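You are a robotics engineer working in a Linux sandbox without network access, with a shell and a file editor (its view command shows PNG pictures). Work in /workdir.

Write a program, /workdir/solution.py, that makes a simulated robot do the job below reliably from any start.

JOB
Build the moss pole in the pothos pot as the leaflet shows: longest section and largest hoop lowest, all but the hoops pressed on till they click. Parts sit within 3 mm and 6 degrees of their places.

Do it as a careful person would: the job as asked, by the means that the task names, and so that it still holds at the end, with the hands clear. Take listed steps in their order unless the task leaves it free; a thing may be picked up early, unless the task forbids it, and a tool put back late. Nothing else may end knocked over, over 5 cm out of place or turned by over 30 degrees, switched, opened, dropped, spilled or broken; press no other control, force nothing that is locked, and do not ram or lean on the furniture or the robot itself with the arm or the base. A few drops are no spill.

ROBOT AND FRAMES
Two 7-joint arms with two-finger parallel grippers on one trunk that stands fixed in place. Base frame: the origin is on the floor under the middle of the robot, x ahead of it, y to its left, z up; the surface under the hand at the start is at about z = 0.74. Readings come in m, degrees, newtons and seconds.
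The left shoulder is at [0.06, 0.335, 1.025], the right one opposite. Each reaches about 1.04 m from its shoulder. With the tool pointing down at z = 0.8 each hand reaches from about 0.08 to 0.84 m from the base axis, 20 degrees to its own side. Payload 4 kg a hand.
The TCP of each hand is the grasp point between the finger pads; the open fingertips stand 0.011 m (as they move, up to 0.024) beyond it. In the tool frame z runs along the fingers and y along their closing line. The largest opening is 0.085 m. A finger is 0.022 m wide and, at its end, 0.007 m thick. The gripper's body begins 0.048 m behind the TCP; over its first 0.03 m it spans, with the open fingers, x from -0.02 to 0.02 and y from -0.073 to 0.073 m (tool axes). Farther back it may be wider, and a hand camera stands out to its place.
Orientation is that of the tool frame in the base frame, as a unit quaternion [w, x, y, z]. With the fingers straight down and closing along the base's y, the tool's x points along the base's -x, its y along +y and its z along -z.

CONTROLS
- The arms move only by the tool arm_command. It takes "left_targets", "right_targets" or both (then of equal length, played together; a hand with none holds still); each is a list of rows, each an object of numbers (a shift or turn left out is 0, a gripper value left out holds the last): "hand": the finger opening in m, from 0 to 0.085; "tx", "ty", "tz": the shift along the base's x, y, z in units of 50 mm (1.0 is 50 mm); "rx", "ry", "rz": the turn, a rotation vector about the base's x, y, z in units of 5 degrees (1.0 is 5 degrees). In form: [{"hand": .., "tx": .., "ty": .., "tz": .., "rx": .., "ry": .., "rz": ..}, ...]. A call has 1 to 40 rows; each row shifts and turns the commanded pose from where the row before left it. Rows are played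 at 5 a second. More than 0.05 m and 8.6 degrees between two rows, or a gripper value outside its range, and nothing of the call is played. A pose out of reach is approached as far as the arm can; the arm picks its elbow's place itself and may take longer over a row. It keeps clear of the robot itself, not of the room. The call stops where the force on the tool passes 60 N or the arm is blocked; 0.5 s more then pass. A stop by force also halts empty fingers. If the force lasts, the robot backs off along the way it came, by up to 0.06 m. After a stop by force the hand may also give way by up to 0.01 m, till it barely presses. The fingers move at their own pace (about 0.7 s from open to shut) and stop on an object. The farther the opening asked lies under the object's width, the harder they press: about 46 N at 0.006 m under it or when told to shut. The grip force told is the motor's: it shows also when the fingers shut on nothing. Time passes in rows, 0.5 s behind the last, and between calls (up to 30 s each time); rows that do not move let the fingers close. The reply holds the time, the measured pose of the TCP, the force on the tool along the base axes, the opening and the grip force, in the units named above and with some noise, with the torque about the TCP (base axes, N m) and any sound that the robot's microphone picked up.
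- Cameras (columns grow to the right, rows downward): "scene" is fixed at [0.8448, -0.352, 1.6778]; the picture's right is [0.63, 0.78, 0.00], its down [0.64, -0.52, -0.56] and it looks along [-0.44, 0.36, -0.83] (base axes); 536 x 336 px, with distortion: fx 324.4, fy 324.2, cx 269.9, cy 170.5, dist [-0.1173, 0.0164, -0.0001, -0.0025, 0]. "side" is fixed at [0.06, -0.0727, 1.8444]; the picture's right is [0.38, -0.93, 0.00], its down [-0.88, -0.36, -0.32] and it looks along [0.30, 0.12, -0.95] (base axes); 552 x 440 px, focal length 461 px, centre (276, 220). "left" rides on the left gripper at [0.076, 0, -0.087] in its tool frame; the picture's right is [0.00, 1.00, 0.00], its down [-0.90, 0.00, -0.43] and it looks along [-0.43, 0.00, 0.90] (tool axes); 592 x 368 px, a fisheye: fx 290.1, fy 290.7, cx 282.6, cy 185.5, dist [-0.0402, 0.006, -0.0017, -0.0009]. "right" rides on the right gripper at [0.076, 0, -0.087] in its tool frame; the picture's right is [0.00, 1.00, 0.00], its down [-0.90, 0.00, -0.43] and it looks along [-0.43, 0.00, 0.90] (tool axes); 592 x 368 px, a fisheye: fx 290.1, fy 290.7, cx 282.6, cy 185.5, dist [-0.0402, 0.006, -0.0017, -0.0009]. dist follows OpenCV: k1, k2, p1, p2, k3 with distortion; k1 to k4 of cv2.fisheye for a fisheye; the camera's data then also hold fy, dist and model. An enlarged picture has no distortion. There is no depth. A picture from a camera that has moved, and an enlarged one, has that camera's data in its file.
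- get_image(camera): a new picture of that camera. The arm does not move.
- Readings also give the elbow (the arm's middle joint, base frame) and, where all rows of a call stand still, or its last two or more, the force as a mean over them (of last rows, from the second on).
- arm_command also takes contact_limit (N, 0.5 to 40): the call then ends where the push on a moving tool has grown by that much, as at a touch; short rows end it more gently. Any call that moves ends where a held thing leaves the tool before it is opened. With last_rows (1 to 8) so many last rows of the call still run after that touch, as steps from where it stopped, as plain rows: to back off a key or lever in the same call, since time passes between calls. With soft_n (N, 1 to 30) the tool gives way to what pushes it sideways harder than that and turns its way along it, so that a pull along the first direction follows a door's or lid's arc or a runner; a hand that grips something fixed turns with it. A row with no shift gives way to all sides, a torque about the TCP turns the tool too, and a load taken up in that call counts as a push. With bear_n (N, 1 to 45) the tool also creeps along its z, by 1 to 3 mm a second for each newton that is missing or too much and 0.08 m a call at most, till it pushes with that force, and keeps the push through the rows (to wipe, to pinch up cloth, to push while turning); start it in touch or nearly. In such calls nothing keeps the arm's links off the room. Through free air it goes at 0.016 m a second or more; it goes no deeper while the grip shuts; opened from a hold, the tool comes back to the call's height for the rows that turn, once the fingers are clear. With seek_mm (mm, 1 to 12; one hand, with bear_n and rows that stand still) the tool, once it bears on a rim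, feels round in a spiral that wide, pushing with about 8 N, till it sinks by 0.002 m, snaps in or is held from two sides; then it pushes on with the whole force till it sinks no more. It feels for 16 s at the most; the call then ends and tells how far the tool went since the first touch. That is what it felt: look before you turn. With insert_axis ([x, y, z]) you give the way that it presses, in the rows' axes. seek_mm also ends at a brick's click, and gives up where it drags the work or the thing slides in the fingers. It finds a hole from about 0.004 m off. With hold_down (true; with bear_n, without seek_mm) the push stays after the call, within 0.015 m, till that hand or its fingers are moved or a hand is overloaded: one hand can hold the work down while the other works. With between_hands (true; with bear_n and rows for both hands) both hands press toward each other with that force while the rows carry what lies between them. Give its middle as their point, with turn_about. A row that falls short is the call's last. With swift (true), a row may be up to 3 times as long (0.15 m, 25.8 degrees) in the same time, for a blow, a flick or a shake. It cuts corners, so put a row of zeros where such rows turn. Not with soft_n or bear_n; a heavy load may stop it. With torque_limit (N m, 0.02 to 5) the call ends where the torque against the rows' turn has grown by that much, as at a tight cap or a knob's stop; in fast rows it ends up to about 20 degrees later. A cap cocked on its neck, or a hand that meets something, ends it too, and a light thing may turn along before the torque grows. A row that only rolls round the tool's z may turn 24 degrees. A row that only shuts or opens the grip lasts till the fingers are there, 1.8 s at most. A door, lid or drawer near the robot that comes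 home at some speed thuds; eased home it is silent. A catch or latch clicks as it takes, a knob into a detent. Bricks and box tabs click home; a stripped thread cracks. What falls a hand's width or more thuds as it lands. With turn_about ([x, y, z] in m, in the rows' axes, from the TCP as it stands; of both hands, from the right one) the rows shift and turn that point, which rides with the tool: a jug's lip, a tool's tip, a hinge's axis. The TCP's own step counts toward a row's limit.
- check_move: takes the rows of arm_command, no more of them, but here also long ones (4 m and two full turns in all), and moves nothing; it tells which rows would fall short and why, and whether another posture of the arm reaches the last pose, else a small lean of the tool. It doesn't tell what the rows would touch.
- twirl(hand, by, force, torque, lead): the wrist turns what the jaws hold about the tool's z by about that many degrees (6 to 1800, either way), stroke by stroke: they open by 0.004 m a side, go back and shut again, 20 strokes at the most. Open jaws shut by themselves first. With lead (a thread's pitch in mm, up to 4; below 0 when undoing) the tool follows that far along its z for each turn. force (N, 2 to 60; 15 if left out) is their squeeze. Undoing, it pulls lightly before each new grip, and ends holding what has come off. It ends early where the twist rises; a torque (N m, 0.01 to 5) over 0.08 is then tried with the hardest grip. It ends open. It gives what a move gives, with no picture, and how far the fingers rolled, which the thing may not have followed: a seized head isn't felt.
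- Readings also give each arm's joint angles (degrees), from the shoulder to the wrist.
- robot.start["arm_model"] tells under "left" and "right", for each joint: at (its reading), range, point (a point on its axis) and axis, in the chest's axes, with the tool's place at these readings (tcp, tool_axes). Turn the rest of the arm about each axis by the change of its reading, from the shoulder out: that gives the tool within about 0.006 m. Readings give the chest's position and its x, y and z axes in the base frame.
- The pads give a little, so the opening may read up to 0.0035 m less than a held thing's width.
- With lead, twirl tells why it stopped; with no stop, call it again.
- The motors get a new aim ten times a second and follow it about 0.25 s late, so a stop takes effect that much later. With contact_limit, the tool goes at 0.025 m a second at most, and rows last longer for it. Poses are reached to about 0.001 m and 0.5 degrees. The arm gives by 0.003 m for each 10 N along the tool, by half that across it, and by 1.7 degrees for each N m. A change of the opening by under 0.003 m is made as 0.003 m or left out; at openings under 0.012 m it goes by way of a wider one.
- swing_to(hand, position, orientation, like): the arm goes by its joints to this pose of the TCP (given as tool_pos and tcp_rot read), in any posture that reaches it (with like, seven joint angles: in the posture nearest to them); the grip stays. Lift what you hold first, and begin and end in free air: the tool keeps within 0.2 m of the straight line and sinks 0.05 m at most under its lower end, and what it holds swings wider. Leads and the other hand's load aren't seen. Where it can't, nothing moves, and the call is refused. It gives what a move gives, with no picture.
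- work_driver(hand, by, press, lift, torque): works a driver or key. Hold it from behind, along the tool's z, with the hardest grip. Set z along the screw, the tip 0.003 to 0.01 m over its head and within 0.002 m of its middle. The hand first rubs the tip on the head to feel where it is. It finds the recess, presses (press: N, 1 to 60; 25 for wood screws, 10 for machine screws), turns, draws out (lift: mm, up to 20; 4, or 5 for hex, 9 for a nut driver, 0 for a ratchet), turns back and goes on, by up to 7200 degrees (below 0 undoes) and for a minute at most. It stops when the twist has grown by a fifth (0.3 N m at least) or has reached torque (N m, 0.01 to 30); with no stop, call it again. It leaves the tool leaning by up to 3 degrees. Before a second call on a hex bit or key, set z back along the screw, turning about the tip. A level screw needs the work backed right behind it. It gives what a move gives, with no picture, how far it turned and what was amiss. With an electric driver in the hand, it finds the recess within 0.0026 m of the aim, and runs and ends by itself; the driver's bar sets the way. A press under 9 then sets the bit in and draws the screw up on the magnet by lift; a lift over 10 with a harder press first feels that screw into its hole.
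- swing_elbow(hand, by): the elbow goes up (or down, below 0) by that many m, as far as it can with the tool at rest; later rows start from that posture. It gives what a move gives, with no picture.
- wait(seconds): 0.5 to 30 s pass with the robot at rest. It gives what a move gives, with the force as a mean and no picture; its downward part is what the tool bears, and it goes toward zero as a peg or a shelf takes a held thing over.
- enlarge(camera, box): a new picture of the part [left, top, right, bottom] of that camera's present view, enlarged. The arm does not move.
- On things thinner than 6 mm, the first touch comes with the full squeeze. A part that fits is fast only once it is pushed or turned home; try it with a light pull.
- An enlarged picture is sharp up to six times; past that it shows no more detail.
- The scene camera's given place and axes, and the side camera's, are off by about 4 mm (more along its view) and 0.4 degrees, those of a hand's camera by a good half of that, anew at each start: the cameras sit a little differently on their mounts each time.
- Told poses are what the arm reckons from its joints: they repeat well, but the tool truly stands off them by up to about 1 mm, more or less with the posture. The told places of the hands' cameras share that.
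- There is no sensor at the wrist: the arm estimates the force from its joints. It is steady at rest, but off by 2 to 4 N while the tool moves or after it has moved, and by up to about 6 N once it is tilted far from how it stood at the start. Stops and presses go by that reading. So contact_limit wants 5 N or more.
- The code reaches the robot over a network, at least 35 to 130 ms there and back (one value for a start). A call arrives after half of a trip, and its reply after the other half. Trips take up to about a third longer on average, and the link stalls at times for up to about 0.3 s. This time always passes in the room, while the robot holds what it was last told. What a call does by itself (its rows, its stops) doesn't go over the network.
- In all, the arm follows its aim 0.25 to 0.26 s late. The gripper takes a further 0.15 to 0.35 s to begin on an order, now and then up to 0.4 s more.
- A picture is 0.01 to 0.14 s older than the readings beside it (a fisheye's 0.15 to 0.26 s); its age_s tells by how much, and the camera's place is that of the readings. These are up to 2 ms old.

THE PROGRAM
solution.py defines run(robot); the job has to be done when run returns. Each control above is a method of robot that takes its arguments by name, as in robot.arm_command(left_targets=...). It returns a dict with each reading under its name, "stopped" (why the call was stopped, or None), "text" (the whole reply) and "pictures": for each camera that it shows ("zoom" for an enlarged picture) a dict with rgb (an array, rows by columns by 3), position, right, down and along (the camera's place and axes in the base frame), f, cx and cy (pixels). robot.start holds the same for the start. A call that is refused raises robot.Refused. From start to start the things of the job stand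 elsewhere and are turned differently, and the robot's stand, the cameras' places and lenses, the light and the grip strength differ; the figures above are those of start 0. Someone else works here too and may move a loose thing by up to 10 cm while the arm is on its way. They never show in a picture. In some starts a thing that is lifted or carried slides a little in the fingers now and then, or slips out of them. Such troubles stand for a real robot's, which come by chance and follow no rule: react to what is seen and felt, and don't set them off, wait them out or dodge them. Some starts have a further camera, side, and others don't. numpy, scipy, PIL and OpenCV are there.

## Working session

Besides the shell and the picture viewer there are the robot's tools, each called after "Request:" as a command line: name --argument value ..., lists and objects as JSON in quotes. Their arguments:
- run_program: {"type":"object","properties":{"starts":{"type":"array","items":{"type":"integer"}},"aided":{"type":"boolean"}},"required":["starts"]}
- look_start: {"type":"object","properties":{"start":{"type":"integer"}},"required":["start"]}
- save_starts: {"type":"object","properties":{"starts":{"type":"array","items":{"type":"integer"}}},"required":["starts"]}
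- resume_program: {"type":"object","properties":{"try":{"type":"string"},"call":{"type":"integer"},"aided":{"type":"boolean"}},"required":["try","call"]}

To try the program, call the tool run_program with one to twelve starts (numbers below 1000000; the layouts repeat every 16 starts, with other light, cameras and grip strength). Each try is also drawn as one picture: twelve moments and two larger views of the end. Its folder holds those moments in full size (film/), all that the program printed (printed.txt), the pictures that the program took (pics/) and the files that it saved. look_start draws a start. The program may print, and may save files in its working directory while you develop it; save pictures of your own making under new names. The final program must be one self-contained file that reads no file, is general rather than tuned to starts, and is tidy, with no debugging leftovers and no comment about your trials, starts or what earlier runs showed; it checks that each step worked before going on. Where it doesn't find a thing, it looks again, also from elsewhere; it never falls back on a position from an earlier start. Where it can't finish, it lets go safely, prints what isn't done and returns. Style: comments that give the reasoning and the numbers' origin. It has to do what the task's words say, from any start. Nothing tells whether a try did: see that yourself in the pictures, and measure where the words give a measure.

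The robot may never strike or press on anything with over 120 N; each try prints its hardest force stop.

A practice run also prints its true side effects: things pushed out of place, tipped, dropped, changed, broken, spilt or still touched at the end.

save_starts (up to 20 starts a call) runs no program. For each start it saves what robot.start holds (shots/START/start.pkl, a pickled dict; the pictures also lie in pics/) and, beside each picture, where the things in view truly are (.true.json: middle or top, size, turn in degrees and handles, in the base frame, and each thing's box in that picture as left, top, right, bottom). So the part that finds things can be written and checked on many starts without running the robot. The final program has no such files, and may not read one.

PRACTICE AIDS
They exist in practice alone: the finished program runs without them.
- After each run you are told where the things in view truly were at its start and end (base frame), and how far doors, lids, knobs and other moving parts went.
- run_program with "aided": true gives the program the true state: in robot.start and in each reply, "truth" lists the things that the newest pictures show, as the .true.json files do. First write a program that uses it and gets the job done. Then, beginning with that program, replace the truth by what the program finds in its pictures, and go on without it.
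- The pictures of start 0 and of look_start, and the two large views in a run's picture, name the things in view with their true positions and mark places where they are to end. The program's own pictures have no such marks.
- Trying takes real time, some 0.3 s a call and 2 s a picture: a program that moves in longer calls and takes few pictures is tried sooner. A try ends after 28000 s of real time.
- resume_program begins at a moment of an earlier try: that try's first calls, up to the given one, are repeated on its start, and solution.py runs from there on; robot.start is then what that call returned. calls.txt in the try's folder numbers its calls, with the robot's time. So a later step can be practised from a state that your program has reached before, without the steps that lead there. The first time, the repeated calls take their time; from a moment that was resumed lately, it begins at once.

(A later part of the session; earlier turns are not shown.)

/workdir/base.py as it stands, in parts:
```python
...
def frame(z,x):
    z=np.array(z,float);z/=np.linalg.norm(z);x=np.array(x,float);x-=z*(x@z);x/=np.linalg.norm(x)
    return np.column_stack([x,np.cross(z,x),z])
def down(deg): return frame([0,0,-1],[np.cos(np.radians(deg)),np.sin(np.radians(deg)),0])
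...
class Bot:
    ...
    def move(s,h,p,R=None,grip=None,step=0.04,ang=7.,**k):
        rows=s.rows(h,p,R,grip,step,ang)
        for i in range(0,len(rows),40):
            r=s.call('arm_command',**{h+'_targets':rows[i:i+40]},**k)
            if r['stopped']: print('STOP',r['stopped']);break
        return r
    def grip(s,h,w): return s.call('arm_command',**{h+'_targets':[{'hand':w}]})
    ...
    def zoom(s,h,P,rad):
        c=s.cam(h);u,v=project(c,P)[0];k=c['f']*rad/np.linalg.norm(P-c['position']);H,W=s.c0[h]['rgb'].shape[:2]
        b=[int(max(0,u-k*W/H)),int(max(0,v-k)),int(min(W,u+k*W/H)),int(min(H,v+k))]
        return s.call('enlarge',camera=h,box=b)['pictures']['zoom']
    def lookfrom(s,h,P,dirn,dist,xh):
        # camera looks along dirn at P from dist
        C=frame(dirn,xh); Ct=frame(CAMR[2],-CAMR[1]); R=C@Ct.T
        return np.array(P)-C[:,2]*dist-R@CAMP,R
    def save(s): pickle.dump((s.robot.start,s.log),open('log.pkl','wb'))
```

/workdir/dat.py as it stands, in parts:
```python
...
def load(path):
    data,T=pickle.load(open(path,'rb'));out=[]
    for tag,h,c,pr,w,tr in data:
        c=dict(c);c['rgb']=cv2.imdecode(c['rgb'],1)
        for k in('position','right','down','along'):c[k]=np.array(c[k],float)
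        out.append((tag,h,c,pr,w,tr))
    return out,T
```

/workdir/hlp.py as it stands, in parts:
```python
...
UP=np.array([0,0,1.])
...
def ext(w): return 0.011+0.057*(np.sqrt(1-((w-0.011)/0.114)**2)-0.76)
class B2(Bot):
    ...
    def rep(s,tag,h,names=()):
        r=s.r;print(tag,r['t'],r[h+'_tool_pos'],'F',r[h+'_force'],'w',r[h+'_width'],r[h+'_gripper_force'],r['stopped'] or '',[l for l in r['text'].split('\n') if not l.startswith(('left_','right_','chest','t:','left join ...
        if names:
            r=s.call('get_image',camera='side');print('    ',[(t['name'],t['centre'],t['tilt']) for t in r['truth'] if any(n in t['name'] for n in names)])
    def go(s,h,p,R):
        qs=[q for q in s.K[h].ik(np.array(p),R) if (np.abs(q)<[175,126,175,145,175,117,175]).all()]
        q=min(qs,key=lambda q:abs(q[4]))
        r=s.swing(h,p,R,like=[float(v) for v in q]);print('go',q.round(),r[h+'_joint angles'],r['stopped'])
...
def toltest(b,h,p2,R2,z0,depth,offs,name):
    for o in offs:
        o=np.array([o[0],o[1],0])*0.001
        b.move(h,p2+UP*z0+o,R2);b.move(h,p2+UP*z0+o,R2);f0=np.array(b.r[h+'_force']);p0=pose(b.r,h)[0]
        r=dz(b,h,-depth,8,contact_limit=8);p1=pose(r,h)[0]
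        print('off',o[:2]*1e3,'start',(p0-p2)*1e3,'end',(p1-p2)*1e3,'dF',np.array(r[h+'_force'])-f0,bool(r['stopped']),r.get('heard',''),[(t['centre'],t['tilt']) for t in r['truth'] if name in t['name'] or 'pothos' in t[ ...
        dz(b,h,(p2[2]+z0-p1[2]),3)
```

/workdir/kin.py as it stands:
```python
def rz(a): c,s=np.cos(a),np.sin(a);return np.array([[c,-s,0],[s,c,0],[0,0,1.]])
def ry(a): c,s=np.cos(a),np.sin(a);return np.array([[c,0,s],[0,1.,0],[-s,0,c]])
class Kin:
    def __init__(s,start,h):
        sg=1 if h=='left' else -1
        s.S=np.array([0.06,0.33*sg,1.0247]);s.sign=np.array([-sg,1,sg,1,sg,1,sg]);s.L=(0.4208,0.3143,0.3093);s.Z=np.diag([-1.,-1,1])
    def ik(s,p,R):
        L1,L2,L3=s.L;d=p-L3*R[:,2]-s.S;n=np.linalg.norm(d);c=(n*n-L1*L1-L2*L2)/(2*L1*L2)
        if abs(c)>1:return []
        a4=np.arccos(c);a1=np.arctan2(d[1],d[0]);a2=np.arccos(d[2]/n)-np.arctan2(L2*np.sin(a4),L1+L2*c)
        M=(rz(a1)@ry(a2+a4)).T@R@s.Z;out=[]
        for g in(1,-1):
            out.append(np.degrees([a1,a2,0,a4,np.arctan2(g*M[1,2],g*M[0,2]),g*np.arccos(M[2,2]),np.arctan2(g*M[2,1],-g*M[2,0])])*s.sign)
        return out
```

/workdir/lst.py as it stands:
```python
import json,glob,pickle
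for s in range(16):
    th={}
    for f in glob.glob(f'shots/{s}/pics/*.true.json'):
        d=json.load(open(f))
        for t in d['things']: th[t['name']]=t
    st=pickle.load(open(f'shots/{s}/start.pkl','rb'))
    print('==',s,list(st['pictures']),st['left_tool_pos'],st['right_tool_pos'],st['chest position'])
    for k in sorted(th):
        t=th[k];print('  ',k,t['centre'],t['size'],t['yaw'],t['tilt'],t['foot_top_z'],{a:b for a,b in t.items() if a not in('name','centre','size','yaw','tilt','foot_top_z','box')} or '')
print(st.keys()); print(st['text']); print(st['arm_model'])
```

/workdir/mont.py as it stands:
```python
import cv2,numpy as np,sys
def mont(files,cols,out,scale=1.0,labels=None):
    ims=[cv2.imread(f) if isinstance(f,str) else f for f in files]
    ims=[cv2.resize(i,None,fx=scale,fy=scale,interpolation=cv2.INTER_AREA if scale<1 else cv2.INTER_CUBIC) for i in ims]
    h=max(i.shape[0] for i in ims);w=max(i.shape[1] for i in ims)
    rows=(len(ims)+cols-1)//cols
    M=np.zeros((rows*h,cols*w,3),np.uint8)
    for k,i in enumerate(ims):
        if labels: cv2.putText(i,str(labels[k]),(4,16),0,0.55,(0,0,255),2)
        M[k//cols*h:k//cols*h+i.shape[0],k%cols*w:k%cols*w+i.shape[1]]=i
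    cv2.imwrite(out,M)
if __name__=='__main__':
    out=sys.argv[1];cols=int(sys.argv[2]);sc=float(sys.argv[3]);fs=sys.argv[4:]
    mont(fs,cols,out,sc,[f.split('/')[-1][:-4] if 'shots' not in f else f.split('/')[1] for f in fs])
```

View /workdir/v/a.png

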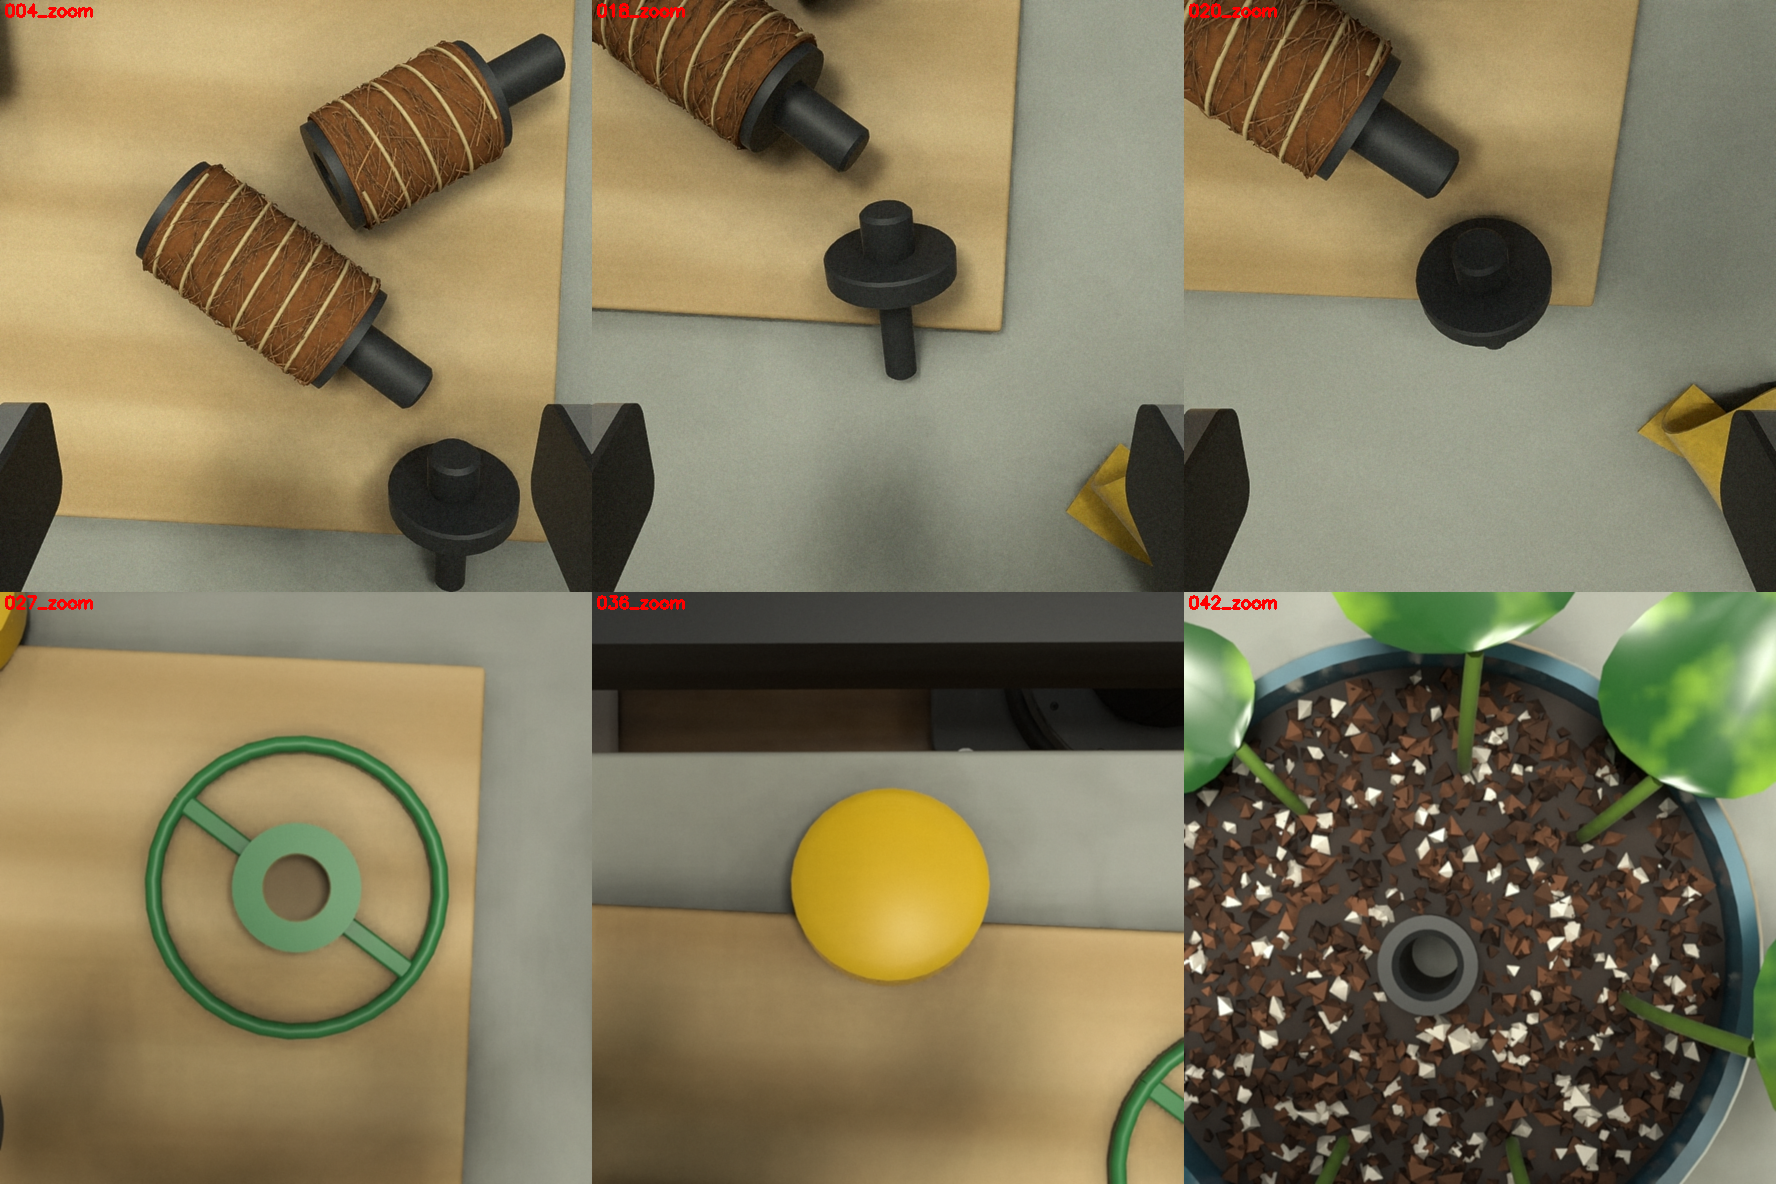

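```bash
cd /workdir; cat exp4.py | head -60; python3 lst.py | grep -E "==|lid|cup" | cut -c1-110 | grep -v "^{" | head -48
```

```text
def run(robot):
    b=B2(robot);h='right'
    try:
        S=np.array([0.3528,0.0135,0.825])
        def side(P,rad,dist=0.3):
            p,R=b.lookfrom('left',P,[0,-1,0],dist,[0,0,-1]);b.go('left',p,R);b.zoom('left',P,rad)
        def pick(c,yaw,w,tip):
            R=down(yaw);p=c+UP*(tip+ext(w))
            b.go(h,p+UP*0.25,R);b.move(h,p+UP*0.05,R,w+0.016);b.move(h,p,R,step=0.01,contact_limit=8);b.grip(h,w-0.015);b.rep('grip',h)
            b.move(h,p+UP*0.25,R);return p-c
        V=np.array([0.5,-0.12,1.04]);offs=[(0,0),(1.5,0),(0,-1.5),(2.5,0),(-2.5,0),(0,2.5),(0,-2.5),(3.5,0),(0,3.5)]
        o=pick(np.array([0.479,-0.208,0.7485]),87,0.036,0.002)
        b.go(h,V,down(0));side(V-o,0.05,0.35);b.zoom('left',V+UP*0.08,0.1)
        b.move(h,V+UP*0.02,frame([0,0.7,-1],[1,0,0]));b.zoom('left',V,0.04)
        R2=down(0);p2=np.array([S[0],S[1],0.918])+o
        b.go(h,p2+UP*0.08,R2)
        toltest(b,h,p2,R2,0.036,0.020,offs,'large')
        b.move(h,p2+UP*0.036,R2);b.zoom(h,p2,0.05);dz(b,h,-0.034,8,contact_limit=8);b.rep('in',h,['large']);b.grip(h,0.05);b.rep('open',h,['large'])
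        b.move(h,p2+UP*0.12,R2);b.zoom(h,p2,0.05)
        o=pick(np.array([0.345,-0.34,0.7485]),0,0.049,0.028)
        b.go(h,V,down(0));b.zoom('left',V-UP*0.02,0.05);b.zoom(h,V-UP*0.02,0.04)
        b.move(h,V+UP*0.02,frame([0,0.7,-1],[1,0,0]));b.zoom('left',V,0.04)
        p2=np.array([S[0],S[1],0.933])+o
        b.go(h,p2+UP*0.08,R2)
        toltest(b,h,p2,R2,0.021,0.017,offs,'cup')
        b.move(h,p2+UP*0.021,R2);dz(b,h,-0.024,8,contact_limit=8);b.rep('in',h,['cup'])
        for k in range(6): dz(b,h,-0.003);b.rep('push',h)
        dz(b,h,0.018);b.grip(h,0.065);b.rep('open',h,['cup']);b.move(h,p2+UP*0.12,R2);b.zoom(h,p2,0.05)
        o=pick(np.array([0.236,-0.271,0.7475]),0,0.056,0.003)
        b.go(h,V,down(90));b.zoom('left',V+UP*0.03,0.08);b.zoom(h,V-UP*0.02,0.04);b.rep('lid',h,['lid'])
        b.move(h,V+UP*0.02,frame([0,0.7,-1],[0,1,0]));b.zoom('left',V,0.04)
    finally: b.save()
== 0 ['scene', 'right', 'left', 'side'] [0.4251, 0.1761, 1.0639] [0.4256, -0.1743, 1.0965] [-0.0, 0.0001, 1.02
   white drip cup [0.345, -0.34, 0.775] [0.049, 0.049, 0.052] -119.0 0 [0.749, 0.801] 
   yellow lid [0.236, -0.271, 0.754] [0.056, 0.056, 0.015] 155.0 14 [0.738, 0.771] 
== 1 ['scene', 'right', 'left', 'side'] [0.4929, 0.2276, 1.056] [0.4413, -0.13, 1.1157] [0.0001, 0.0001, 1.024
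   white drip cup [0.429, -0.254, 0.775] [0.049, 0.049, 0.052] -109.0 0 [0.749, 0.801] 
   yellow lid [0.342, -0.359, 0.755] [0.056, 0.056, 0.015] 52.0 17 [0.737, 0.774] 
== 2 ['scene', 'right', 'left', 'side'] [0.4668, 0.2782, 1.0943] [0.426, -0.1726, 1.0757] [-0.0001, -0.0001, 1
   white drip cup [0.371, -0.3, 0.775] [0.049, 0.049, 0.052] -90.0 0 [0.749, 0.801] 
   yellow lid [0.439, -0.418, 0.756] [0.056, 0.056, 0.015] 161.0 0 [0.749, 0.764] 
== 3 ['scene', 'right', 'left', 'side'] [0.4283, 0.1673, 1.1132] [0.4895, -0.2377, 1.0575] [-0.0001, 0.0002, 1
   white drip cup [0.382, -0.368, 0.775] [0.049, 0.049, 0.052] 4.0 0 [0.749, 0.801] 
   yellow lid [0.35, -0.467, 0.756] [0.056, 0.056, 0.015] 103.0 0 [0.749, 0.764] 
== 4 ['scene', 'right', 'left', 'side'] [0.4339, 0.1538, 1.1109] [0.3966, -0.2327, 1.1182] [0.0001, -0.0, 1.02
   white drip cup [0.466, -0.389, 0.775] [0.049, 0.049, 0.052] -97.0 0 [0.749, 0.801] 
   yellow lid [0.425, -0.513, 0.756] [0.056, 0.056, 0.015] -145.0 19 [0.736, 0.776] 
== 5 ['scene', 'right', 'left', 'side'] [0.4223, 0.1822, 1.0766] [0.4306, -0.1614, 1.104] [0.0001, 0.0001, 1.0
   white drip cup [0.49, -0.3, 0.775] [0.049, 0.049, 0.052] -89.0 0 [0.749, 0.801] 
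   yellow lid [0.455, -0.395, 0.756] [0.056, 0.056, 0.015] -75.0 0 [0.749, 0.764] 
== 6 ['scene', 'right', 'left', 'side'] [0.4784, 0.4056, 1.0686] [0.4553, -0.0656, 1.0929] [0.0002, -0.0001, 1
   white drip cup [0.372, -0.186, 0.775] [0.049, 0.049, 0.052] 35.0 0 [0.749, 0.801] 
   yellow lid [0.452, -0.31, 0.756] [0.056, 0.056, 0.015] -97.0 0 [0.749, 0.764] 
== 7 ['scene', 'right', 'left', 'side'] [0.4772, 0.2602, 1.05] [0.504, -0.2028, 1.0475] [-0.0, -0.0001, 1.0249
   white drip cup [0.453, -0.282, 0.775] [0.049, 0.049, 0.052] 0.0 0 [0.749, 0.801] 
   yellow lid [0.393, -0.402, 0.756] [0.056, 0.056, 0.015] 172.0 0 [0.749, 0.764] 
== 8 ['scene', 'right', 'left', 'side'] [0.5246, 0.1423, 1.0177] [0.4606, -0.2887, 1.0419] [0.0001, -0.0001, 1
   white drip cup [0.357, -0.404, 0.775] [0.049, 0.049, 0.052] -177.0 0 [0.749, 0.801] 
   yellow lid [0.329, -0.504, 0.756] [0.056, 0.056, 0.015] -113.0 0 [0.749, 0.764] 
== 9 ['scene', 'right', 'left', 'side'] [0.523, 0.3452, 1.0233] [0.5299, -0.1191, 1.0262] [0.0, -0.0001, 1.024
   white drip cup [0.414, -0.186, 0.775] [0.049, 0.049, 0.052] -92.0 0 [0.749, 0.801] 
   yellow lid [0.38, -0.28, 0.756] [0.056, 0.056, 0.015] -151.0 0 [0.749, 0.764] 
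== 10 ['scene', 'right', 'left', 'side'] [0.4147, 0.199, 1.1029] [0.4935, -0.2265, 1.0192] [0.0001, 0.0001, 1.
   white drip cup [0.323, -0.301, 0.775] [0.049, 0.049, 0.052] -111.0 0 [0.749, 0.801] 
   yellow lid [0.313, -0.385, 0.756] [0.056, 0.056, 0.015] 140.0 0 [0.749, 0.764] 
== 11 ['scene', 'right', 'left', 'side'] [0.4463, 0.1103, 1.048] [0.4887, -0.3341, 1.0223] [-0.0001, 0.0001, 1
   white drip cup [0.441, -0.387, 0.775] [0.049, 0.049, 0.052] 115.0 0 [0.749, 0.801] 
   yellow lid [0.5, -0.507, 0.756] [0.056, 0.056, 0.015] 163.0 0 [0.749, 0.764] 
== 12 ['scene', 'right', 'left', 'side'] [0.4827, 0.2492, 1.0293] [0.4399, -0.1344, 1.1266] [-0.0002, 0.0001, 
   white drip cup [0.403, -0.308, 0.775] [0.049, 0.049, 0.052] -168.0 0 [0.749, 0.801] 
   yellow lid [0.427, -0.413, 0.756] [0.056, 0.056, 0.015] 46.0 0 [0.749, 0.764] 
== 13 ['scene', 'right', 'left', 'side'] [0.4658, 0.281, 1.0827] [0.4398, -0.1356, 1.0576] [0.0002, 0.0001, 1.
   white drip cup [0.35, -0.258, 0.775] [0.049, 0.049, 0.052] 85.0 0 [0.749, 0.801] 
   yellow lid [0.292, -0.372, 0.753] [0.056, 0.056, 0.015] 126.0 11 [0.74, 0.766] 
== 14 ['scene', 'right', 'left', 'side'] [0.4731, 0.2677, 1.0747] [0.5208, -0.1552, 1.0358] [0.0001, 0.0001, 1
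   white drip cup [0.5, -0.263, 0.775] [0.049, 0.049, 0.052] 120.0 0 [0.749, 0.801] 
   yellow lid [0.402, -0.335, 0.756] [0.056, 0.056, 0.015] -148.0 0 [0.749, 0.764] 
== 15 ['scene', 'right', 'left', 'side'] [0.4891, 0.4154, 1.104] [0.4565, -0.0587, 1.0249] [0.0, -0.0, 1.0249]
   white drip cup [0.504, -0.205, 0.775] [0.049, 0.049, 0.052] 53.0 0 [0.749, 0.801] 
   yellow lid [0.495, -0.326, 0.755] [0.056, 0.056, 0.015] 28.0 16 [0.738, 0.772] 
```

```bash
cd /workdir; cat > exp6.py <<'E'
def run(robot):
    b=B2(robot);h='right';T={t['name']:t for t in robot.start['truth']}
    try:
        b.go('left',[0.4,0.35,1.15],down(0))
        c=np.array(T['yellow lid']['centre']);c[2]=0.7485;cup=np.array(T['white drip cup']['centre'])
        R=down(0);p=c+UP*(0.005+ext(0.056))
        b.go(h,p+UP*0.25,R);b.move(h,p+UP*0.05,R,0.075);b.zoom(h,c,0.03);b.move(h,p,R,step=0.01,contact_limit=8);b.grip(h,0.04);b.rep('grip',h)
        b.move(h,p+UP*0.25,R);b.zoom(h,p+UP*0.24,0.03)
        V=np.array([0.5,-0.12,1.04])
        b.go(h,V,down(90));P=V-UP*0.015
        p1,R1=b.lookfrom('left',P,[0,-1,0],0.35,[0,0,-1]);b.go('left',p1,R1);b.zoom('left',P,0.035)
        b.move(h,V+UP*0.02,frame([0,0.7,-1],[0,1,0]));b.zoom('left',V,0.035)
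        b.move(h,V+UP*0.02,frame([0,1.5,-1],[0,1,0]));b.zoom('left',V+UP*0.01,0.035)
        b.move(h,V,down(90));b.go(h,V,down(0))
        p2=np.array([cup[0],cup[1],0.8005+0.005+ext(0.056)])
        b.go(h,p2+UP*0.1,R);b.move(h,p2+UP*0.015,R);b.zoom(h,p2-UP*0.01,0.04)
        toltest(b,h,p2,R,0.008,0.02,[(0,0),(1.5,0),(-1.5,0),(0,2.5),(0,-2.5),(3.5,0),(-3.5,0)],'lid')
    finally: b.save()
E
cat base.py kin.py hlp.py exp6.py > solution.py
```

```text
(no output)
```

Request:
run_program --starts '[6]' --aided true

```text
start 6: the program ran to its end; ended at 82 s after 48 calls; force stops 0; side effects: mp lid is still touched; picture: runs/013_start6/film.png
truly, at the start (base frame, m): potted pothos middle [0.525, 0.127, 0.815], turned -90.0 degrees; large hoop middle [0.568, -0.076, 0.756], turned 83.0 degrees; medium hoop middle [0.636, -0.239, 0.756], turned -35.0 degrees; small hoop middle [0.351, 0.057, 0.747], turned 169.0 degrees; black stake middle [0.439, 0.389, 0.772], turned -118.0 degrees; long coir section middle [0.621, 0.489, 0.771], turned -37.0 degrees; medium coir section middle [0.616, 0.583, 0.771], turned 83.0 degrees; short coir section middle [0.456, 0.31, 0.771], turned -121.0 degrees; white drip cup middle [0.372, -0.186, 0.775], turned 35.0 degrees; yellow lid middle [0.452, -0.31, 0.756], turned -97.0 degrees; left pole parts board middle [0.496, 0.451, 0.768], turned -95.0 degrees; right pole parts board middle [0.505, -0.175, 0.744], turned -90.0 degrees
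truly, at the end (base frame, m): potted pothos middle [0.525, 0.127, 0.815], turned -90.0 degrees; large hoop middle [0.568, -0.076, 0.756], turned 83.0 degrees; medium hoop middle [0.636, -0.239, 0.756], turned -35.0 degrees; small hoop middle [0.351, 0.057, 0.747], turned 169.0 degrees; black stake middle [0.439, 0.389, 0.772], turned -118.0 degrees; long coir section middle [0.621, 0.489, 0.771], turned -37.0 degrees; medium coir section middle [0.616, 0.583, 0.771], turned 83.0 degrees; short coir section middle [0.456, 0.31, 0.771], turned -121.0 degrees; white drip cup middle [0.372, -0.186, 0.775], turned 35.0 degrees; yellow lid middle [0.369, -0.186, 0.816], turned -99.0 degrees; right pole parts board middle [0.505, -0.175, 0.744], turned -90.0 degrees; pole leaflet middle [0.799, 0.157, 0.873], turned -87.0 degrees
go [-3.  4.  0. 84.  0. 93.  3.] [-0.3, 3.5, 3.7, 83.9, -0.3, 92.6, 4.1] None
go [ 3. 13. -0. 96. -0. 71. -3.] [4.8, 12.9, 2.4, 96.0, -0.4, 71.0, -2.2] None
grip 22.2 [0.4516, -0.3092, 0.7751] F [2.3, 0.9, 1.2] w 0.0557 50.4  []
go [26. 25. -0. 75. -0. 80. 64.] [24.2, 25.3, -2.0, 74.9, 1.0, 79.9, 63.8] None
go [ -9.  29.   0. 101. -65.  80. -50.] [-8.9, 29.2, 0.0, 100.9, -64.7, 80.3, -50.0] None
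go [ 26.  25.  -0.  75.  -0.  80. -26.] [26.2, 25.1, 1.5, 75.2, -0.7, 79.9, -24.9] None
go [ 25.  14.  -0. 115.  -0.  51. -25.] [25.0, 13.7, 0.5, 115.3, -0.2, 51.2, -24.4] None
off [0. 0.] start [0.     0.1    8.0487] end [-0.3     0.     -6.3513] dF [1.1 0.7 1.4] True  [([0.525, 0.127, 0.815], 0), ([0.372, -0.186, 0.801], 1)]
off [1.5 0. ] start [ 1.4    -0.4     7.6487] end [ 1.4    -0.5    -3.4513] dF [ 1.1 -0.2  2.8] True  [([0.525, 0.127, 0.815], 0), ([0.373, -0.186, 0.804], 9)]
off [-1.5  0. ] start [-1.7     0.1     8.7487] end [-1.8    -0.4    -0.7513] dF [-1.1  1.1 -1. ] True  [([0.525, 0.127, 0.815], 0), ([0.37, -0.186, 0.807], 6)]
off [0.  2.5] start [0.3    2.4    8.1487] end [0.     2.8    0.6487] dF [0.5 1.5 1.8] True  [([0.525, 0.127, 0.815], 0), ([0.372, -0.183, 0.809], 0)]
off [ 0.  -2.5] start [ 0.1    -2.9     7.8487] end [ 0.     -2.6     0.5487] dF [0.4 0.3 1.5] True  [([0.525, 0.127, 0.815], 0), ([0.372, -0.188, 0.808], 1)]
off [3.5 0. ] start [3.8    0.     7.9487] end [ 4.     -0.1    -0.1513] dF [ 1.4 -0.3 -1.1] True  [([0.525, 0.127, 0.815], 0), ([0.376, -0.186, 0.808], 3)]
off [-3.5  0. ] start [-2.7     0.3     7.6487] end [-2.9     0.4     0.5487] dF [-2.1  1.5 -0.3] True  [([0.525, 0.127, 0.815], 0), ([0.369, -0.186, 0.809], 1)]
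```

```bash
cd /workdir; python3 mont.py v/a.png 3 0.9 runs/013_start6/pics/*zoom.png
```

```text
(no output)
```

View /workdir/v/a.png

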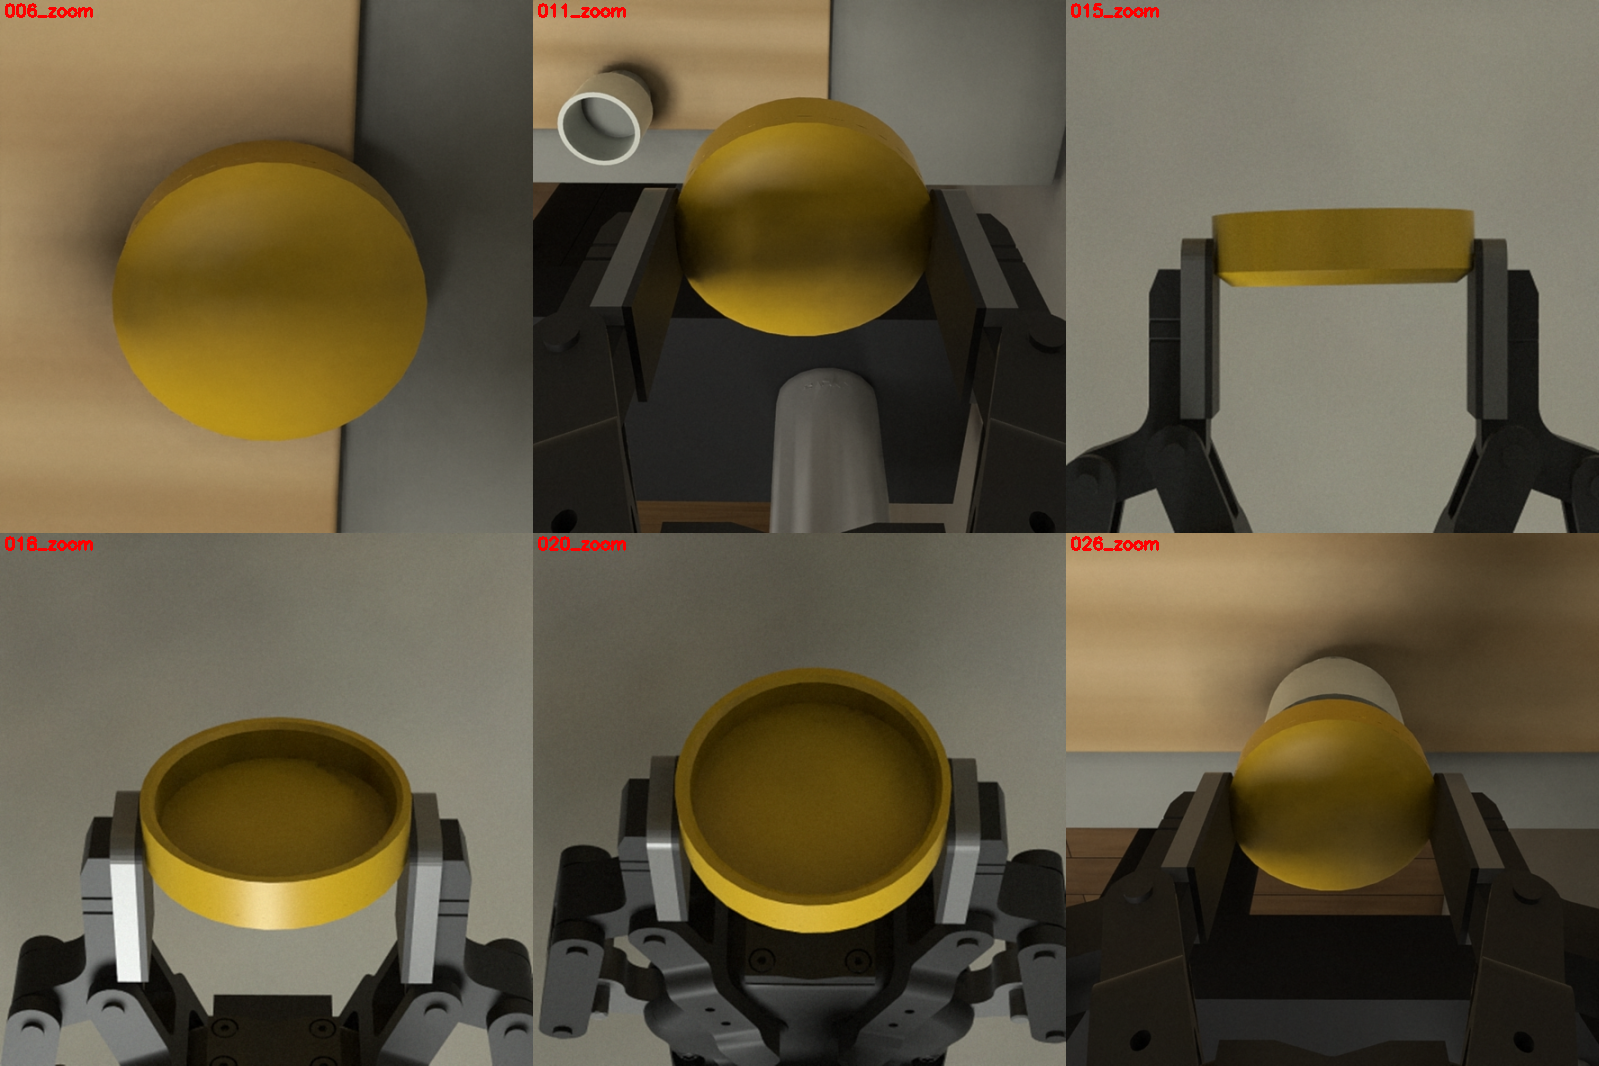

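```bash
mkdir -p /workdir/src; cd /workdir/src; cat > a_head.py <<'E'
"""Build the moss pole in the pothos pot.

The hand cameras survey the table. Every part is a solid of revolution, so one contour
fit finds it on the table, in the fingers and on the pole. For each part a grasp is chosen
that serves both for picking it up and for setting it on; the part is lowered till it
seats, let go, and pressed with the fingertips till it clicks.

Lengths are in metres and angles in degrees unless a name or comment says otherwise.
"""
import itertools
from collections import namedtuple

import cv2
import numpy as np
from scipy import ndimage
from scipy.spatial import cKDTree
from scipy.spatial.transform import Rotation

MM = 0.001
EX, EY, UP = np.eye(3)
HANDS = ("left", "right")
TABLE_Z = 0.740             # from the task
BOARD_Z = TABLE_Z + 0.0085  # the boards under the parts are 8.5 mm thick


class Setback(Exception):
    """A step did not work; the caller looks again and tries anew."""


# ---------------------------------------------------------------- geometry

def unit(v):
    v = np.asarray(v, float)
    return v / (np.linalg.norm(v, axis=-1, keepdims=True) + 1e-12)


def heading(degrees):
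    a = np.radians(degrees)
    return np.stack([np.cos(a), np.sin(a), np.zeros_like(a)], -1)


def leaning(tilt, towards):
    """The unit vector that leans from upright by tilt towards a heading."""
    return UP * np.cos(np.radians(tilt)) + heading(towards) * np.sin(np.radians(tilt))


def angle(a, b):
    return np.degrees(np.arccos(np.clip(unit(a) @ unit(b), -1, 1)))


def turn(axis, degrees):
    return Rotation.from_rotvec(unit(axis) * np.radians(degrees)).as_matrix()


def turn_onto(a, b):
    """The least turn that takes direction a to direction b."""
    return turn(np.cross(a, b), angle(a, b))


def axes(z, x=None):
    """The frame with this z whose x comes nearest to the given one."""
    z = unit(z)
    if x is None:
        x = EX if abs(z[0]) < 0.9 else EY
    x = unit(x - z * (z @ x))
    return np.column_stack([x, np.cross(z, x), z])


def ramp(value, zero, one):
    return np.clip((value - zero) / (one - zero), 0, 1)


def thinned(points, cell):
    """One point for each occupied cube of that size."""
    keys = np.floor(points / cell).astype(np.int64) @ [1 << 40, 1 << 20, 1]
    return points[np.unique(keys, return_index=True)[1]]


class Pose:
    """A place p and axes R. A part's p is the middle of its foot, its z points up the pole."""

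    def __init__(self, p, R):
        self.p, self.R = np.array(p, float), np.array(R, float)

    @property
    def z(self):
        return self.R[:, 2]

    def __matmul__(self, other):
        return Pose(self.p + self.R @ other.p, self.R @ other.R)

    def inverse(self):
        return Pose(-self.p @ self.R, self.R.T)

    def outer(self, points):
        return np.asarray(points) @ self.R.T + self.p

    def inner(self, points):
        return (np.asarray(points) - self.p) @ self.R

    def shifted(self, by):
        return Pose(self.p + by, self.R)

    def along(self, distance):
        return self.p + self.z * distance

E
cat > b_parts.py <<'E'

# ---------------------------------------------------------------- the parts

ANY, BLACK, COIR, GREEN, WHITE, YELLOW, TEAL = range(7)


class Solid:
    """A solid of revolution.

    The outline lists corners (radius mm, height mm, colour of the face that follows) from
    the foot outwards, up and back to the axis. A hoop has a ring besides: (radius, height,
    radius of its tube) in mm.
    """
    CELL = 0.25 * MM

    def __init__(self, outline, ring=None):
        outline = np.array(outline, float)
        self.corners, self.colours = outline[:, :2] * MM, outline[:, 2].astype(int)
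        self.ring = None if ring is None else np.array(ring) * MM
        self.height = self.corners[:, 1].max()
        self.radius = self.corners[:, 0].max() if ring is None else self.ring[0] + self.ring[2]
        cells = np.round(self.corners / self.CELL).astype(np.int32) + [0, 1]
        self.filled = np.zeros(cells.max(0)[::-1] + 2, np.uint8)
        cv2.fillPoly(self.filled, [cells], 1)
        self.skin = self._skin(4 * MM)

    def _skin(self, spacing):
        """Points all over the surface, for clearances."""
        circles = []
        for a, b in zip(self.corners, self.corners[1:]):
            circles += list(np.linspace(a, b, int(np.linalg.norm(b - a) / spacing) + 1, False))
        if self.ring is not None:
            circles += [self.ring[:2] + side * self.ring[2]
                        for side in np.array([[1, 0], [0, 1], [-1, 0]])]
        return np.concatenate([
            heading(np.linspace(0, 360, int(2 * np.pi * r / spacing) + 1, False)) * r + UP * z
            for r, z in circles])

    def hides(self, eye, points, skip=1.5 * MM):
        """Which points the solid covers, seen from the eye; all in the solid's own frame."""
        rays = unit(eye - points)
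        steps = skip + np.linspace(0, 1, 48) ** 1.6 * np.linalg.norm(eye - points, axis=1).min()
        probes = points[:, None] + rays[:, None] * steps[:, None]
        column = np.hypot(probes[..., 0], probes[..., 1]) / self.CELL + 0.5
        row = probes[..., 2] / self.CELL + 1.5
        rows, columns = self.filled.shape
        return self.filled[np.clip(row, 0, rows - 1).astype(int),
                           np.clip(column, 0, columns - 1).astype(int)].any(1)

    def contour(self, eye, spacing):
        """The edges that show from the eye: points, their direction along the edge and
        across it (square to the view), and the colours behind and ahead of the edge."""
        found = []

        def add(points, along, across, behind, ahead):
            found.append([points, np.broadcast_to(along, points.shape),
                          np.broadcast_to(across, points.shape),
                          np.broadcast_to(behind, len(points)),
                          np.broadcast_to(ahead, len(points))])

        def circle(r, z):
            count = int(np.clip(2 * np.pi * r / spacing, 12, 72))
            out = heading(np.linspace(0, 360, count, False))
            points, along = out * r + UP * z, np.cross(UP, out)
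            return points, out, along, unit(np.cross(along, points - eye))

        runs = np.roll(self.corners, -1, 0) - self.corners
        for i, (r, z) in enumerate(self.corners):
            if r == 0:
                continue
            points, out, along, across = circle(r, z)
            sides = np.full((2, len(points)), ANY)
            for face, away in ((i - 1, -1), (i, 1)):
                dr, dz = runs[face]
                faces_eye = ((out * dz - UP * dr) * (eye - points)).sum(1) > 0
                ahead = ((out * dr + UP * dz) * away * across).sum(1) > 0
                sides[ahead[faces_eye].astype(int), faces_eye] = self.colours[face]
            keep = sides.any(0)
            add(points[keep], along[keep], across[keep], *sides[:, keep])
            # An outer wall also has two flanks, where the view grazes it.
            dr, dz = runs[i]
            cosine = (r + (eye[2] - z) * dr / max(dz, MM)) / (np.hypot(*eye[:2]) + 1e-9)
            if dz > 5 * MM and abs(cosine) < 1:
                count = int(dz / spacing) + 1
                share = ((np.arange(count) + 0.5) / count)[:, None]
                for side in (-1, 1):
                    out = heading(np.degrees(np.arctan2(eye[1], eye[0]) + side * np.arccos(cosine)))
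                    add(out * (r + dr * share) + UP * (z + dz * share), unit(out * dr + UP * dz),
                        unit(out * dz - UP * dr), self.colours[i], ANY)
        if self.ring is not None:
            points, out, along, across = circle(*self.ring[:2])
            for side in (-1, 1):
                add(points + side * across * self.ring[2], along, side * across, GREEN, ANY)
        found = [np.concatenate(column) for column in zip(*found)]
        seen = ~self.hides(eye, found[0])
        return [column[seen] for column in found]


# The sizes below were measured in enlarged pictures of the parts.

def section_solid(length):
    return Solid([(0, 32, ANY), (9.6, 32, ANY), (9.6, 0, BLACK), (21, 0, BLACK), (21, 4, COIR),
                  (22.3, 4.5, COIR), (22.3, length - 4.5, COIR), (21, length - 4, BLACK),
                  (21, length, BLACK), (9, length, BLACK), (9, length + 28.5, BLACK),
                  (7.5, length + 30, BLACK), (0, length + 30, BLACK)])


def hoop_solid(radius):
    return Solid([(9.7, 0, GREEN), (18, 0, GREEN), (18, 14, GREEN), (9.7, 14, GREEN)],
                 ring=(radius, 2.3, 2.5))


STAKE = Solid([(0, 0, BLACK), (4.5, 0, BLACK), (5.5, 1, BLACK), (5.5, 44, BLACK), (23, 44, BLACK),
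               (23, 53, BLACK), (22, 54, BLACK), (9, 54, BLACK), (9, 67.5, BLACK),
               (7.5, 69, BLACK), (0, 69, BLACK)])
CUP = Solid([(0, 17, ANY), (9.6, 17, ANY), (9.6, 0, WHITE), (18, 0, WHITE), (18, 16, WHITE),
             (24.3, 20, WHITE), (24.3, 52, WHITE), (21.3, 52, WHITE), (21.3, 22, WHITE),
             (0, 22, WHITE)])
LID = Solid([(0, 10, YELLOW), (24.8, 10, YELLOW), (24.8, 0, YELLOW), (28, 0, YELLOW),
             (28, 12, YELLOW), (25, 15, YELLOW), (0, 15, YELLOW)])
POT = Solid([(0, 0, ANY), (55, 0, TEAL), (73.5, 86, TEAL), (69.5, 86, TEAL), (68, 77, ANY),
             (11.8, 77, BLACK), (11.8, 85.5, BLACK), (8.5, 85.5, BLACK), (6.5, 83, ANY),
             (6.5, 40, ANY), (0, 40, ANY)])
E
cat > d_body.py <<'E'

# ---------------------------------------------------------------- the robot's shape

FULL_OPENING = 0.085
CAMERA_AT = np.array([0.076, 0.0, -0.087])     # in the tool frame, from the task
CAMERA_AXES = axes([-0.43, 0.0, 0.903], EY)    # right, down, along


def tip_reach(opening):
    """How far the fingertips stand beyond the TCP: 11 mm open, 24 mm shut, on a 57 mm link."""
    return 0.011 + 0.057 * (np.sqrt(1 - ((opening - 0.011) / 0.114) ** 2) - 0.76)


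def finger_boxes(opening):
    """Fingers and palm as boxes (low corner, high corner, rounding) in the tool frame."""
    half, tip = opening / 2 / MM, tip_reach(opening) / MM
    finger = np.array([
        [-11, half, tip - 38, 11, half + 8, tip, 0],                     # pad
        [-7.5, half, tip - 45, 7.5, half + 15, tip - 6.5, 0],            # its backing
        [-15, half + 2, tip - 55, 15, half + 30, tip - 42, 4],           # knuckle
        [-20, max(half - 4, 0), tip - 72, 20, half + 33, tip - 48, 4],   # links
        [-20, 0, -95, 20, 70, tip - 72, 4]])
    twin = finger[:, [0, 4, 2, 3, 1, 5, 6]] * [1, -1, 1, 1, -1, 1, 1]
    return np.vstack([finger, twin, [-20, -38, -80, 20, 38, -48, 2]]) * MM


WRIST_BOXES = MM * np.array([
    [-40, -40, -180, 40, 40, -70, 25],     # gripper's base
    [-53, -25, -123, -20, 25, -77, 3],     # box on its back
    [62, -18, -116, 99, 18, -78, 4],       # camera
    [30, -15, -130, 85, 15, -98, 4],       # its bracket
    [0, -47, -185, 75, 47, -120, 15],      # wrist module
    [-47, -47, -356, 47, 47, -130, 40]])   # wrist


def box_distance(points, boxes):
    """The least distance of the points from the boxes; below zero inside one."""
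    if not len(points):
        return np.inf
    middle, half = (boxes[:, :3] + boxes[:, 3:6]) / 2, (boxes[:, 3:6] - boxes[:, :3]) / 2
    over = np.abs(points[:, None] - middle) - (half - boxes[:, 6:])
    outside = np.sqrt(np.square(np.maximum(over, 0)).sum(2))
    return (outside + np.minimum(over.max(2), 0) - boxes[:, 6]).min()


def box_extent(tool, boxes, direction):
    """How far the boxes reach along a direction of the base frame."""
    local = direction @ tool.R
    corner = np.where(local > 0, boxes[:, 3:6] - boxes[:, 6:], boxes[:, :3] + boxes[:, 6:])
    return tool.p @ direction + (corner @ local + boxes[:, 6]).max()


def segment_distance(points, a, b):
    share = np.clip((points - a) @ (b - a) / ((b - a) @ (b - a)), 0, 1)
    return np.linalg.norm(points - a - share[:, None] * (b - a), axis=1)


def about_z(a):
    return np.array([[np.cos(a), -np.sin(a), 0], [np.sin(a), np.cos(a), 0], [0, 0, 1]])


def about_y(a):
    return np.array([[np.cos(a), 0, np.sin(a)], [0, 1, 0], [-np.sin(a), 0, np.cos(a)]])


class Arm:
    """Kinematics of one arm, with the lengths and ranges of robot.start["arm_model"]."""
    UPPER, FORE, HAND = 0.4208, 0.3143, 0.3093
    LOW = np.array([-175, -126, -175, 2, -175, -117, -175])
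    HIGH = np.array([175, 126, 175, 145, 175, 117, 175])
    TOOL_AT_ZERO = np.diag([-1.0, -1.0, 1.0])
    RADIUS = 0.05

    def __init__(self, hand, chest):
        side = 1 if hand == "left" else -1
        self.shoulder = np.asarray(chest) + [0.06, 0.33 * side, 0]
        self.sign = np.array([-side, 1, side, 1, side, 1, side])

    def forward(self, joints):
        """The tool's pose and the places of elbow and wrist."""
        a = np.radians(joints) * self.sign
        upper = about_z(a[0]) @ about_y(a[1])
        fore = upper @ about_z(a[2]) @ about_y(a[3])
        tool = fore @ about_z(a[4]) @ about_y(a[5]) @ about_z(a[6]) @ self.TOOL_AT_ZERO
        elbow = self.shoulder + self.UPPER * upper[:, 2]
        wrist = elbow + self.FORE * fore[:, 2]
        return Pose(wrist + self.HAND * tool[:, 2], tool), elbow, wrist

    def spare(self, joints):
        """Degrees to the nearest end stop. A nearly straight elbow has little reach in
        hand, so its bend counts a third."""
        return min((joints - self.LOW).min(), (self.HIGH - joints).min(), joints[3] / 3)

    def posture(self, tool):
        """Joint angles for the pose with the elbow up, clear of table and wall; or None."""
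        d = tool.along(-self.HAND) - self.shoulder
        reach = np.linalg.norm(d)
        cosine = (reach ** 2 - self.UPPER ** 2 - self.FORE ** 2) / (2 * self.UPPER * self.FORE)
        if abs(cosine) > 1:
            return None
        bend, swivel = np.arccos(cosine), np.arctan2(d[1], d[0])
        lift = np.arccos(d[2] / reach) - np.arctan2(self.FORE * np.sin(bend),
                                                    self.UPPER + self.FORE * cosine)
        m = (about_z(swivel) @ about_y(lift + bend)).T @ tool.R @ self.TOOL_AT_ZERO
        for way in (1, -1):
            joints = self.sign * np.degrees([
                swivel, lift, 0, bend, np.arctan2(way * m[1, 2], way * m[0, 2]),
                way * np.arccos(np.clip(m[2, 2], -1, 1)),
                np.arctan2(way * m[2, 1], -way * m[2, 0])])
            if abs(joints[4]) < 125 and self.spare(joints) > 3:
                return joints
        return None
E
python3 - <<'E'
import pickle
s=pickle.load(open('/workdir/shots/0/start.pkl','rb'));print(s.keys());print(s['arm_model']['left'])
st,log=pickle.load(open('/workdir/runs/013_start6/log.pkl','rb'))
for n,k,r in log:
    if r.get('stopped'):print(n,{a:b for a,b in r.items() if a not in('truth','text','pictures')});break
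print([ (n,list(r.keys())) for n,k,r in log if n=='enlarge'][:1])
E
```

```text
dict_keys(['stopped', 'text', 't', 'left_tool_pos', 'left_tcp_rot', 'left_force', 'left_ft_torque', 'left_width', 'left_gripper_force', 'left_joint angles', 'left_elbow', 'right_tool_pos', 'right_tcp_rot', 'right_force', 'right_ft_torque', 'right_width', 'right_gripper_force', 'right_joint angles', 'right_elbow', 'chest position', 'chest axes', 'pictures', 'arm_model'])
{'at': [1.43, 14.1, -27.46, 88.69, 6.54, 78.79, 150.44], 'range': [[-175.0, 175.0], [-126.0, 126.0], [-175.0, 175.0], [2.0, 145.0], [-175.0, 175.0], [-117.0, 117.0], [-175.0, 175.0]], 'point': [[0.06, 0.33, -0.1284], [0.0601, 0.3354, 0.0], [0.1115, 0.3405, 0.204], [0.1598, 0.3336, 0.4088], [0.3349, 0.2275, 0.3691], [0.4253, 0.1762, 0.3485], [0.4252, 0.1759, 0.1811]], 'axis': [[0.0, 0.0, -1.0], [0.025, 0.9997, 0.0], [0.2436, -0.0061, 0.9699], [0.4692, 0.8759, -0.1124], [0.8542, -0.4825, -0.1939], [0.4917, 0.8708, -0.0006], [0.0001, -0.0008, -1.0]], 'slides': [False, False, False, False, False, False, False], 'tcp': [0.4252, 0.1758, 0.039], 'tool_axes': [[-1.0, -0.0018, -0.0001], [-0.0018, 1.0, -0.0008], [0.0001, -0.0008, -1.0]]}
arm_command {'stopped': "stopped in row 8 (right hand): the force on the tool changed by as much as was asked; the commanded pose now lies on the row's line, as far along as the tool got", 't': 52.9, 'left_tool_pos': [0.5001, 0.1187, 1.0562], 'left_tcp_rot': [0.377, 0.599, 0.597, -0.377], 'left_force': [0.6, 2.9, 0.8], 'left_ft_torque': [-0.21, 0.22, -0.09], 'left_width': 0.0851, 'left_gripper_force': 0.1, 'left_joint angles': [-8.9, 29.2, 0.0, 100.9, -64.7, 80.3, -50.0], 'left_elbow': [0.2621, 0.3671, 1.3921], 'right_tool_pos': [0.3717, -0.186, 0.8192], 'right_tcp_rot': [0.004, 1.0, -0.001, 0.001], 'right_force':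 [1.8, -0.4, 0.8], 'right_ft_torque': [-0.08, 0.16, 0.15], 'right_width': 0.0557, 'right_gripper_force': 49.7, 'right_joint angles': [25.7, 26.5, 0.9, 123.7, 0.2, 30.0, -25.1], 'right_elbow': [0.2309, -0.2539, 1.4009], "right joints allow a turn about the tool's z of": [220.0, -270.0], 'chest position': [0.0002, -0.0001, 1.0246], 'chest axes': [[1.0, 0.0, 0.0], [0.0, 1.0, 0.0], [0.0, 0.0, 1.0]], 'stopped in row 8 (right hand)': "the force on the tool changed by as much as was asked; the commanded pose now lies on the row's line, as far along as the tool got"}
[('enlarge', ['stopped', 'text', '3.62 times; it has an f, cx and cy of its own', 'truth', 'pictures'])]
```

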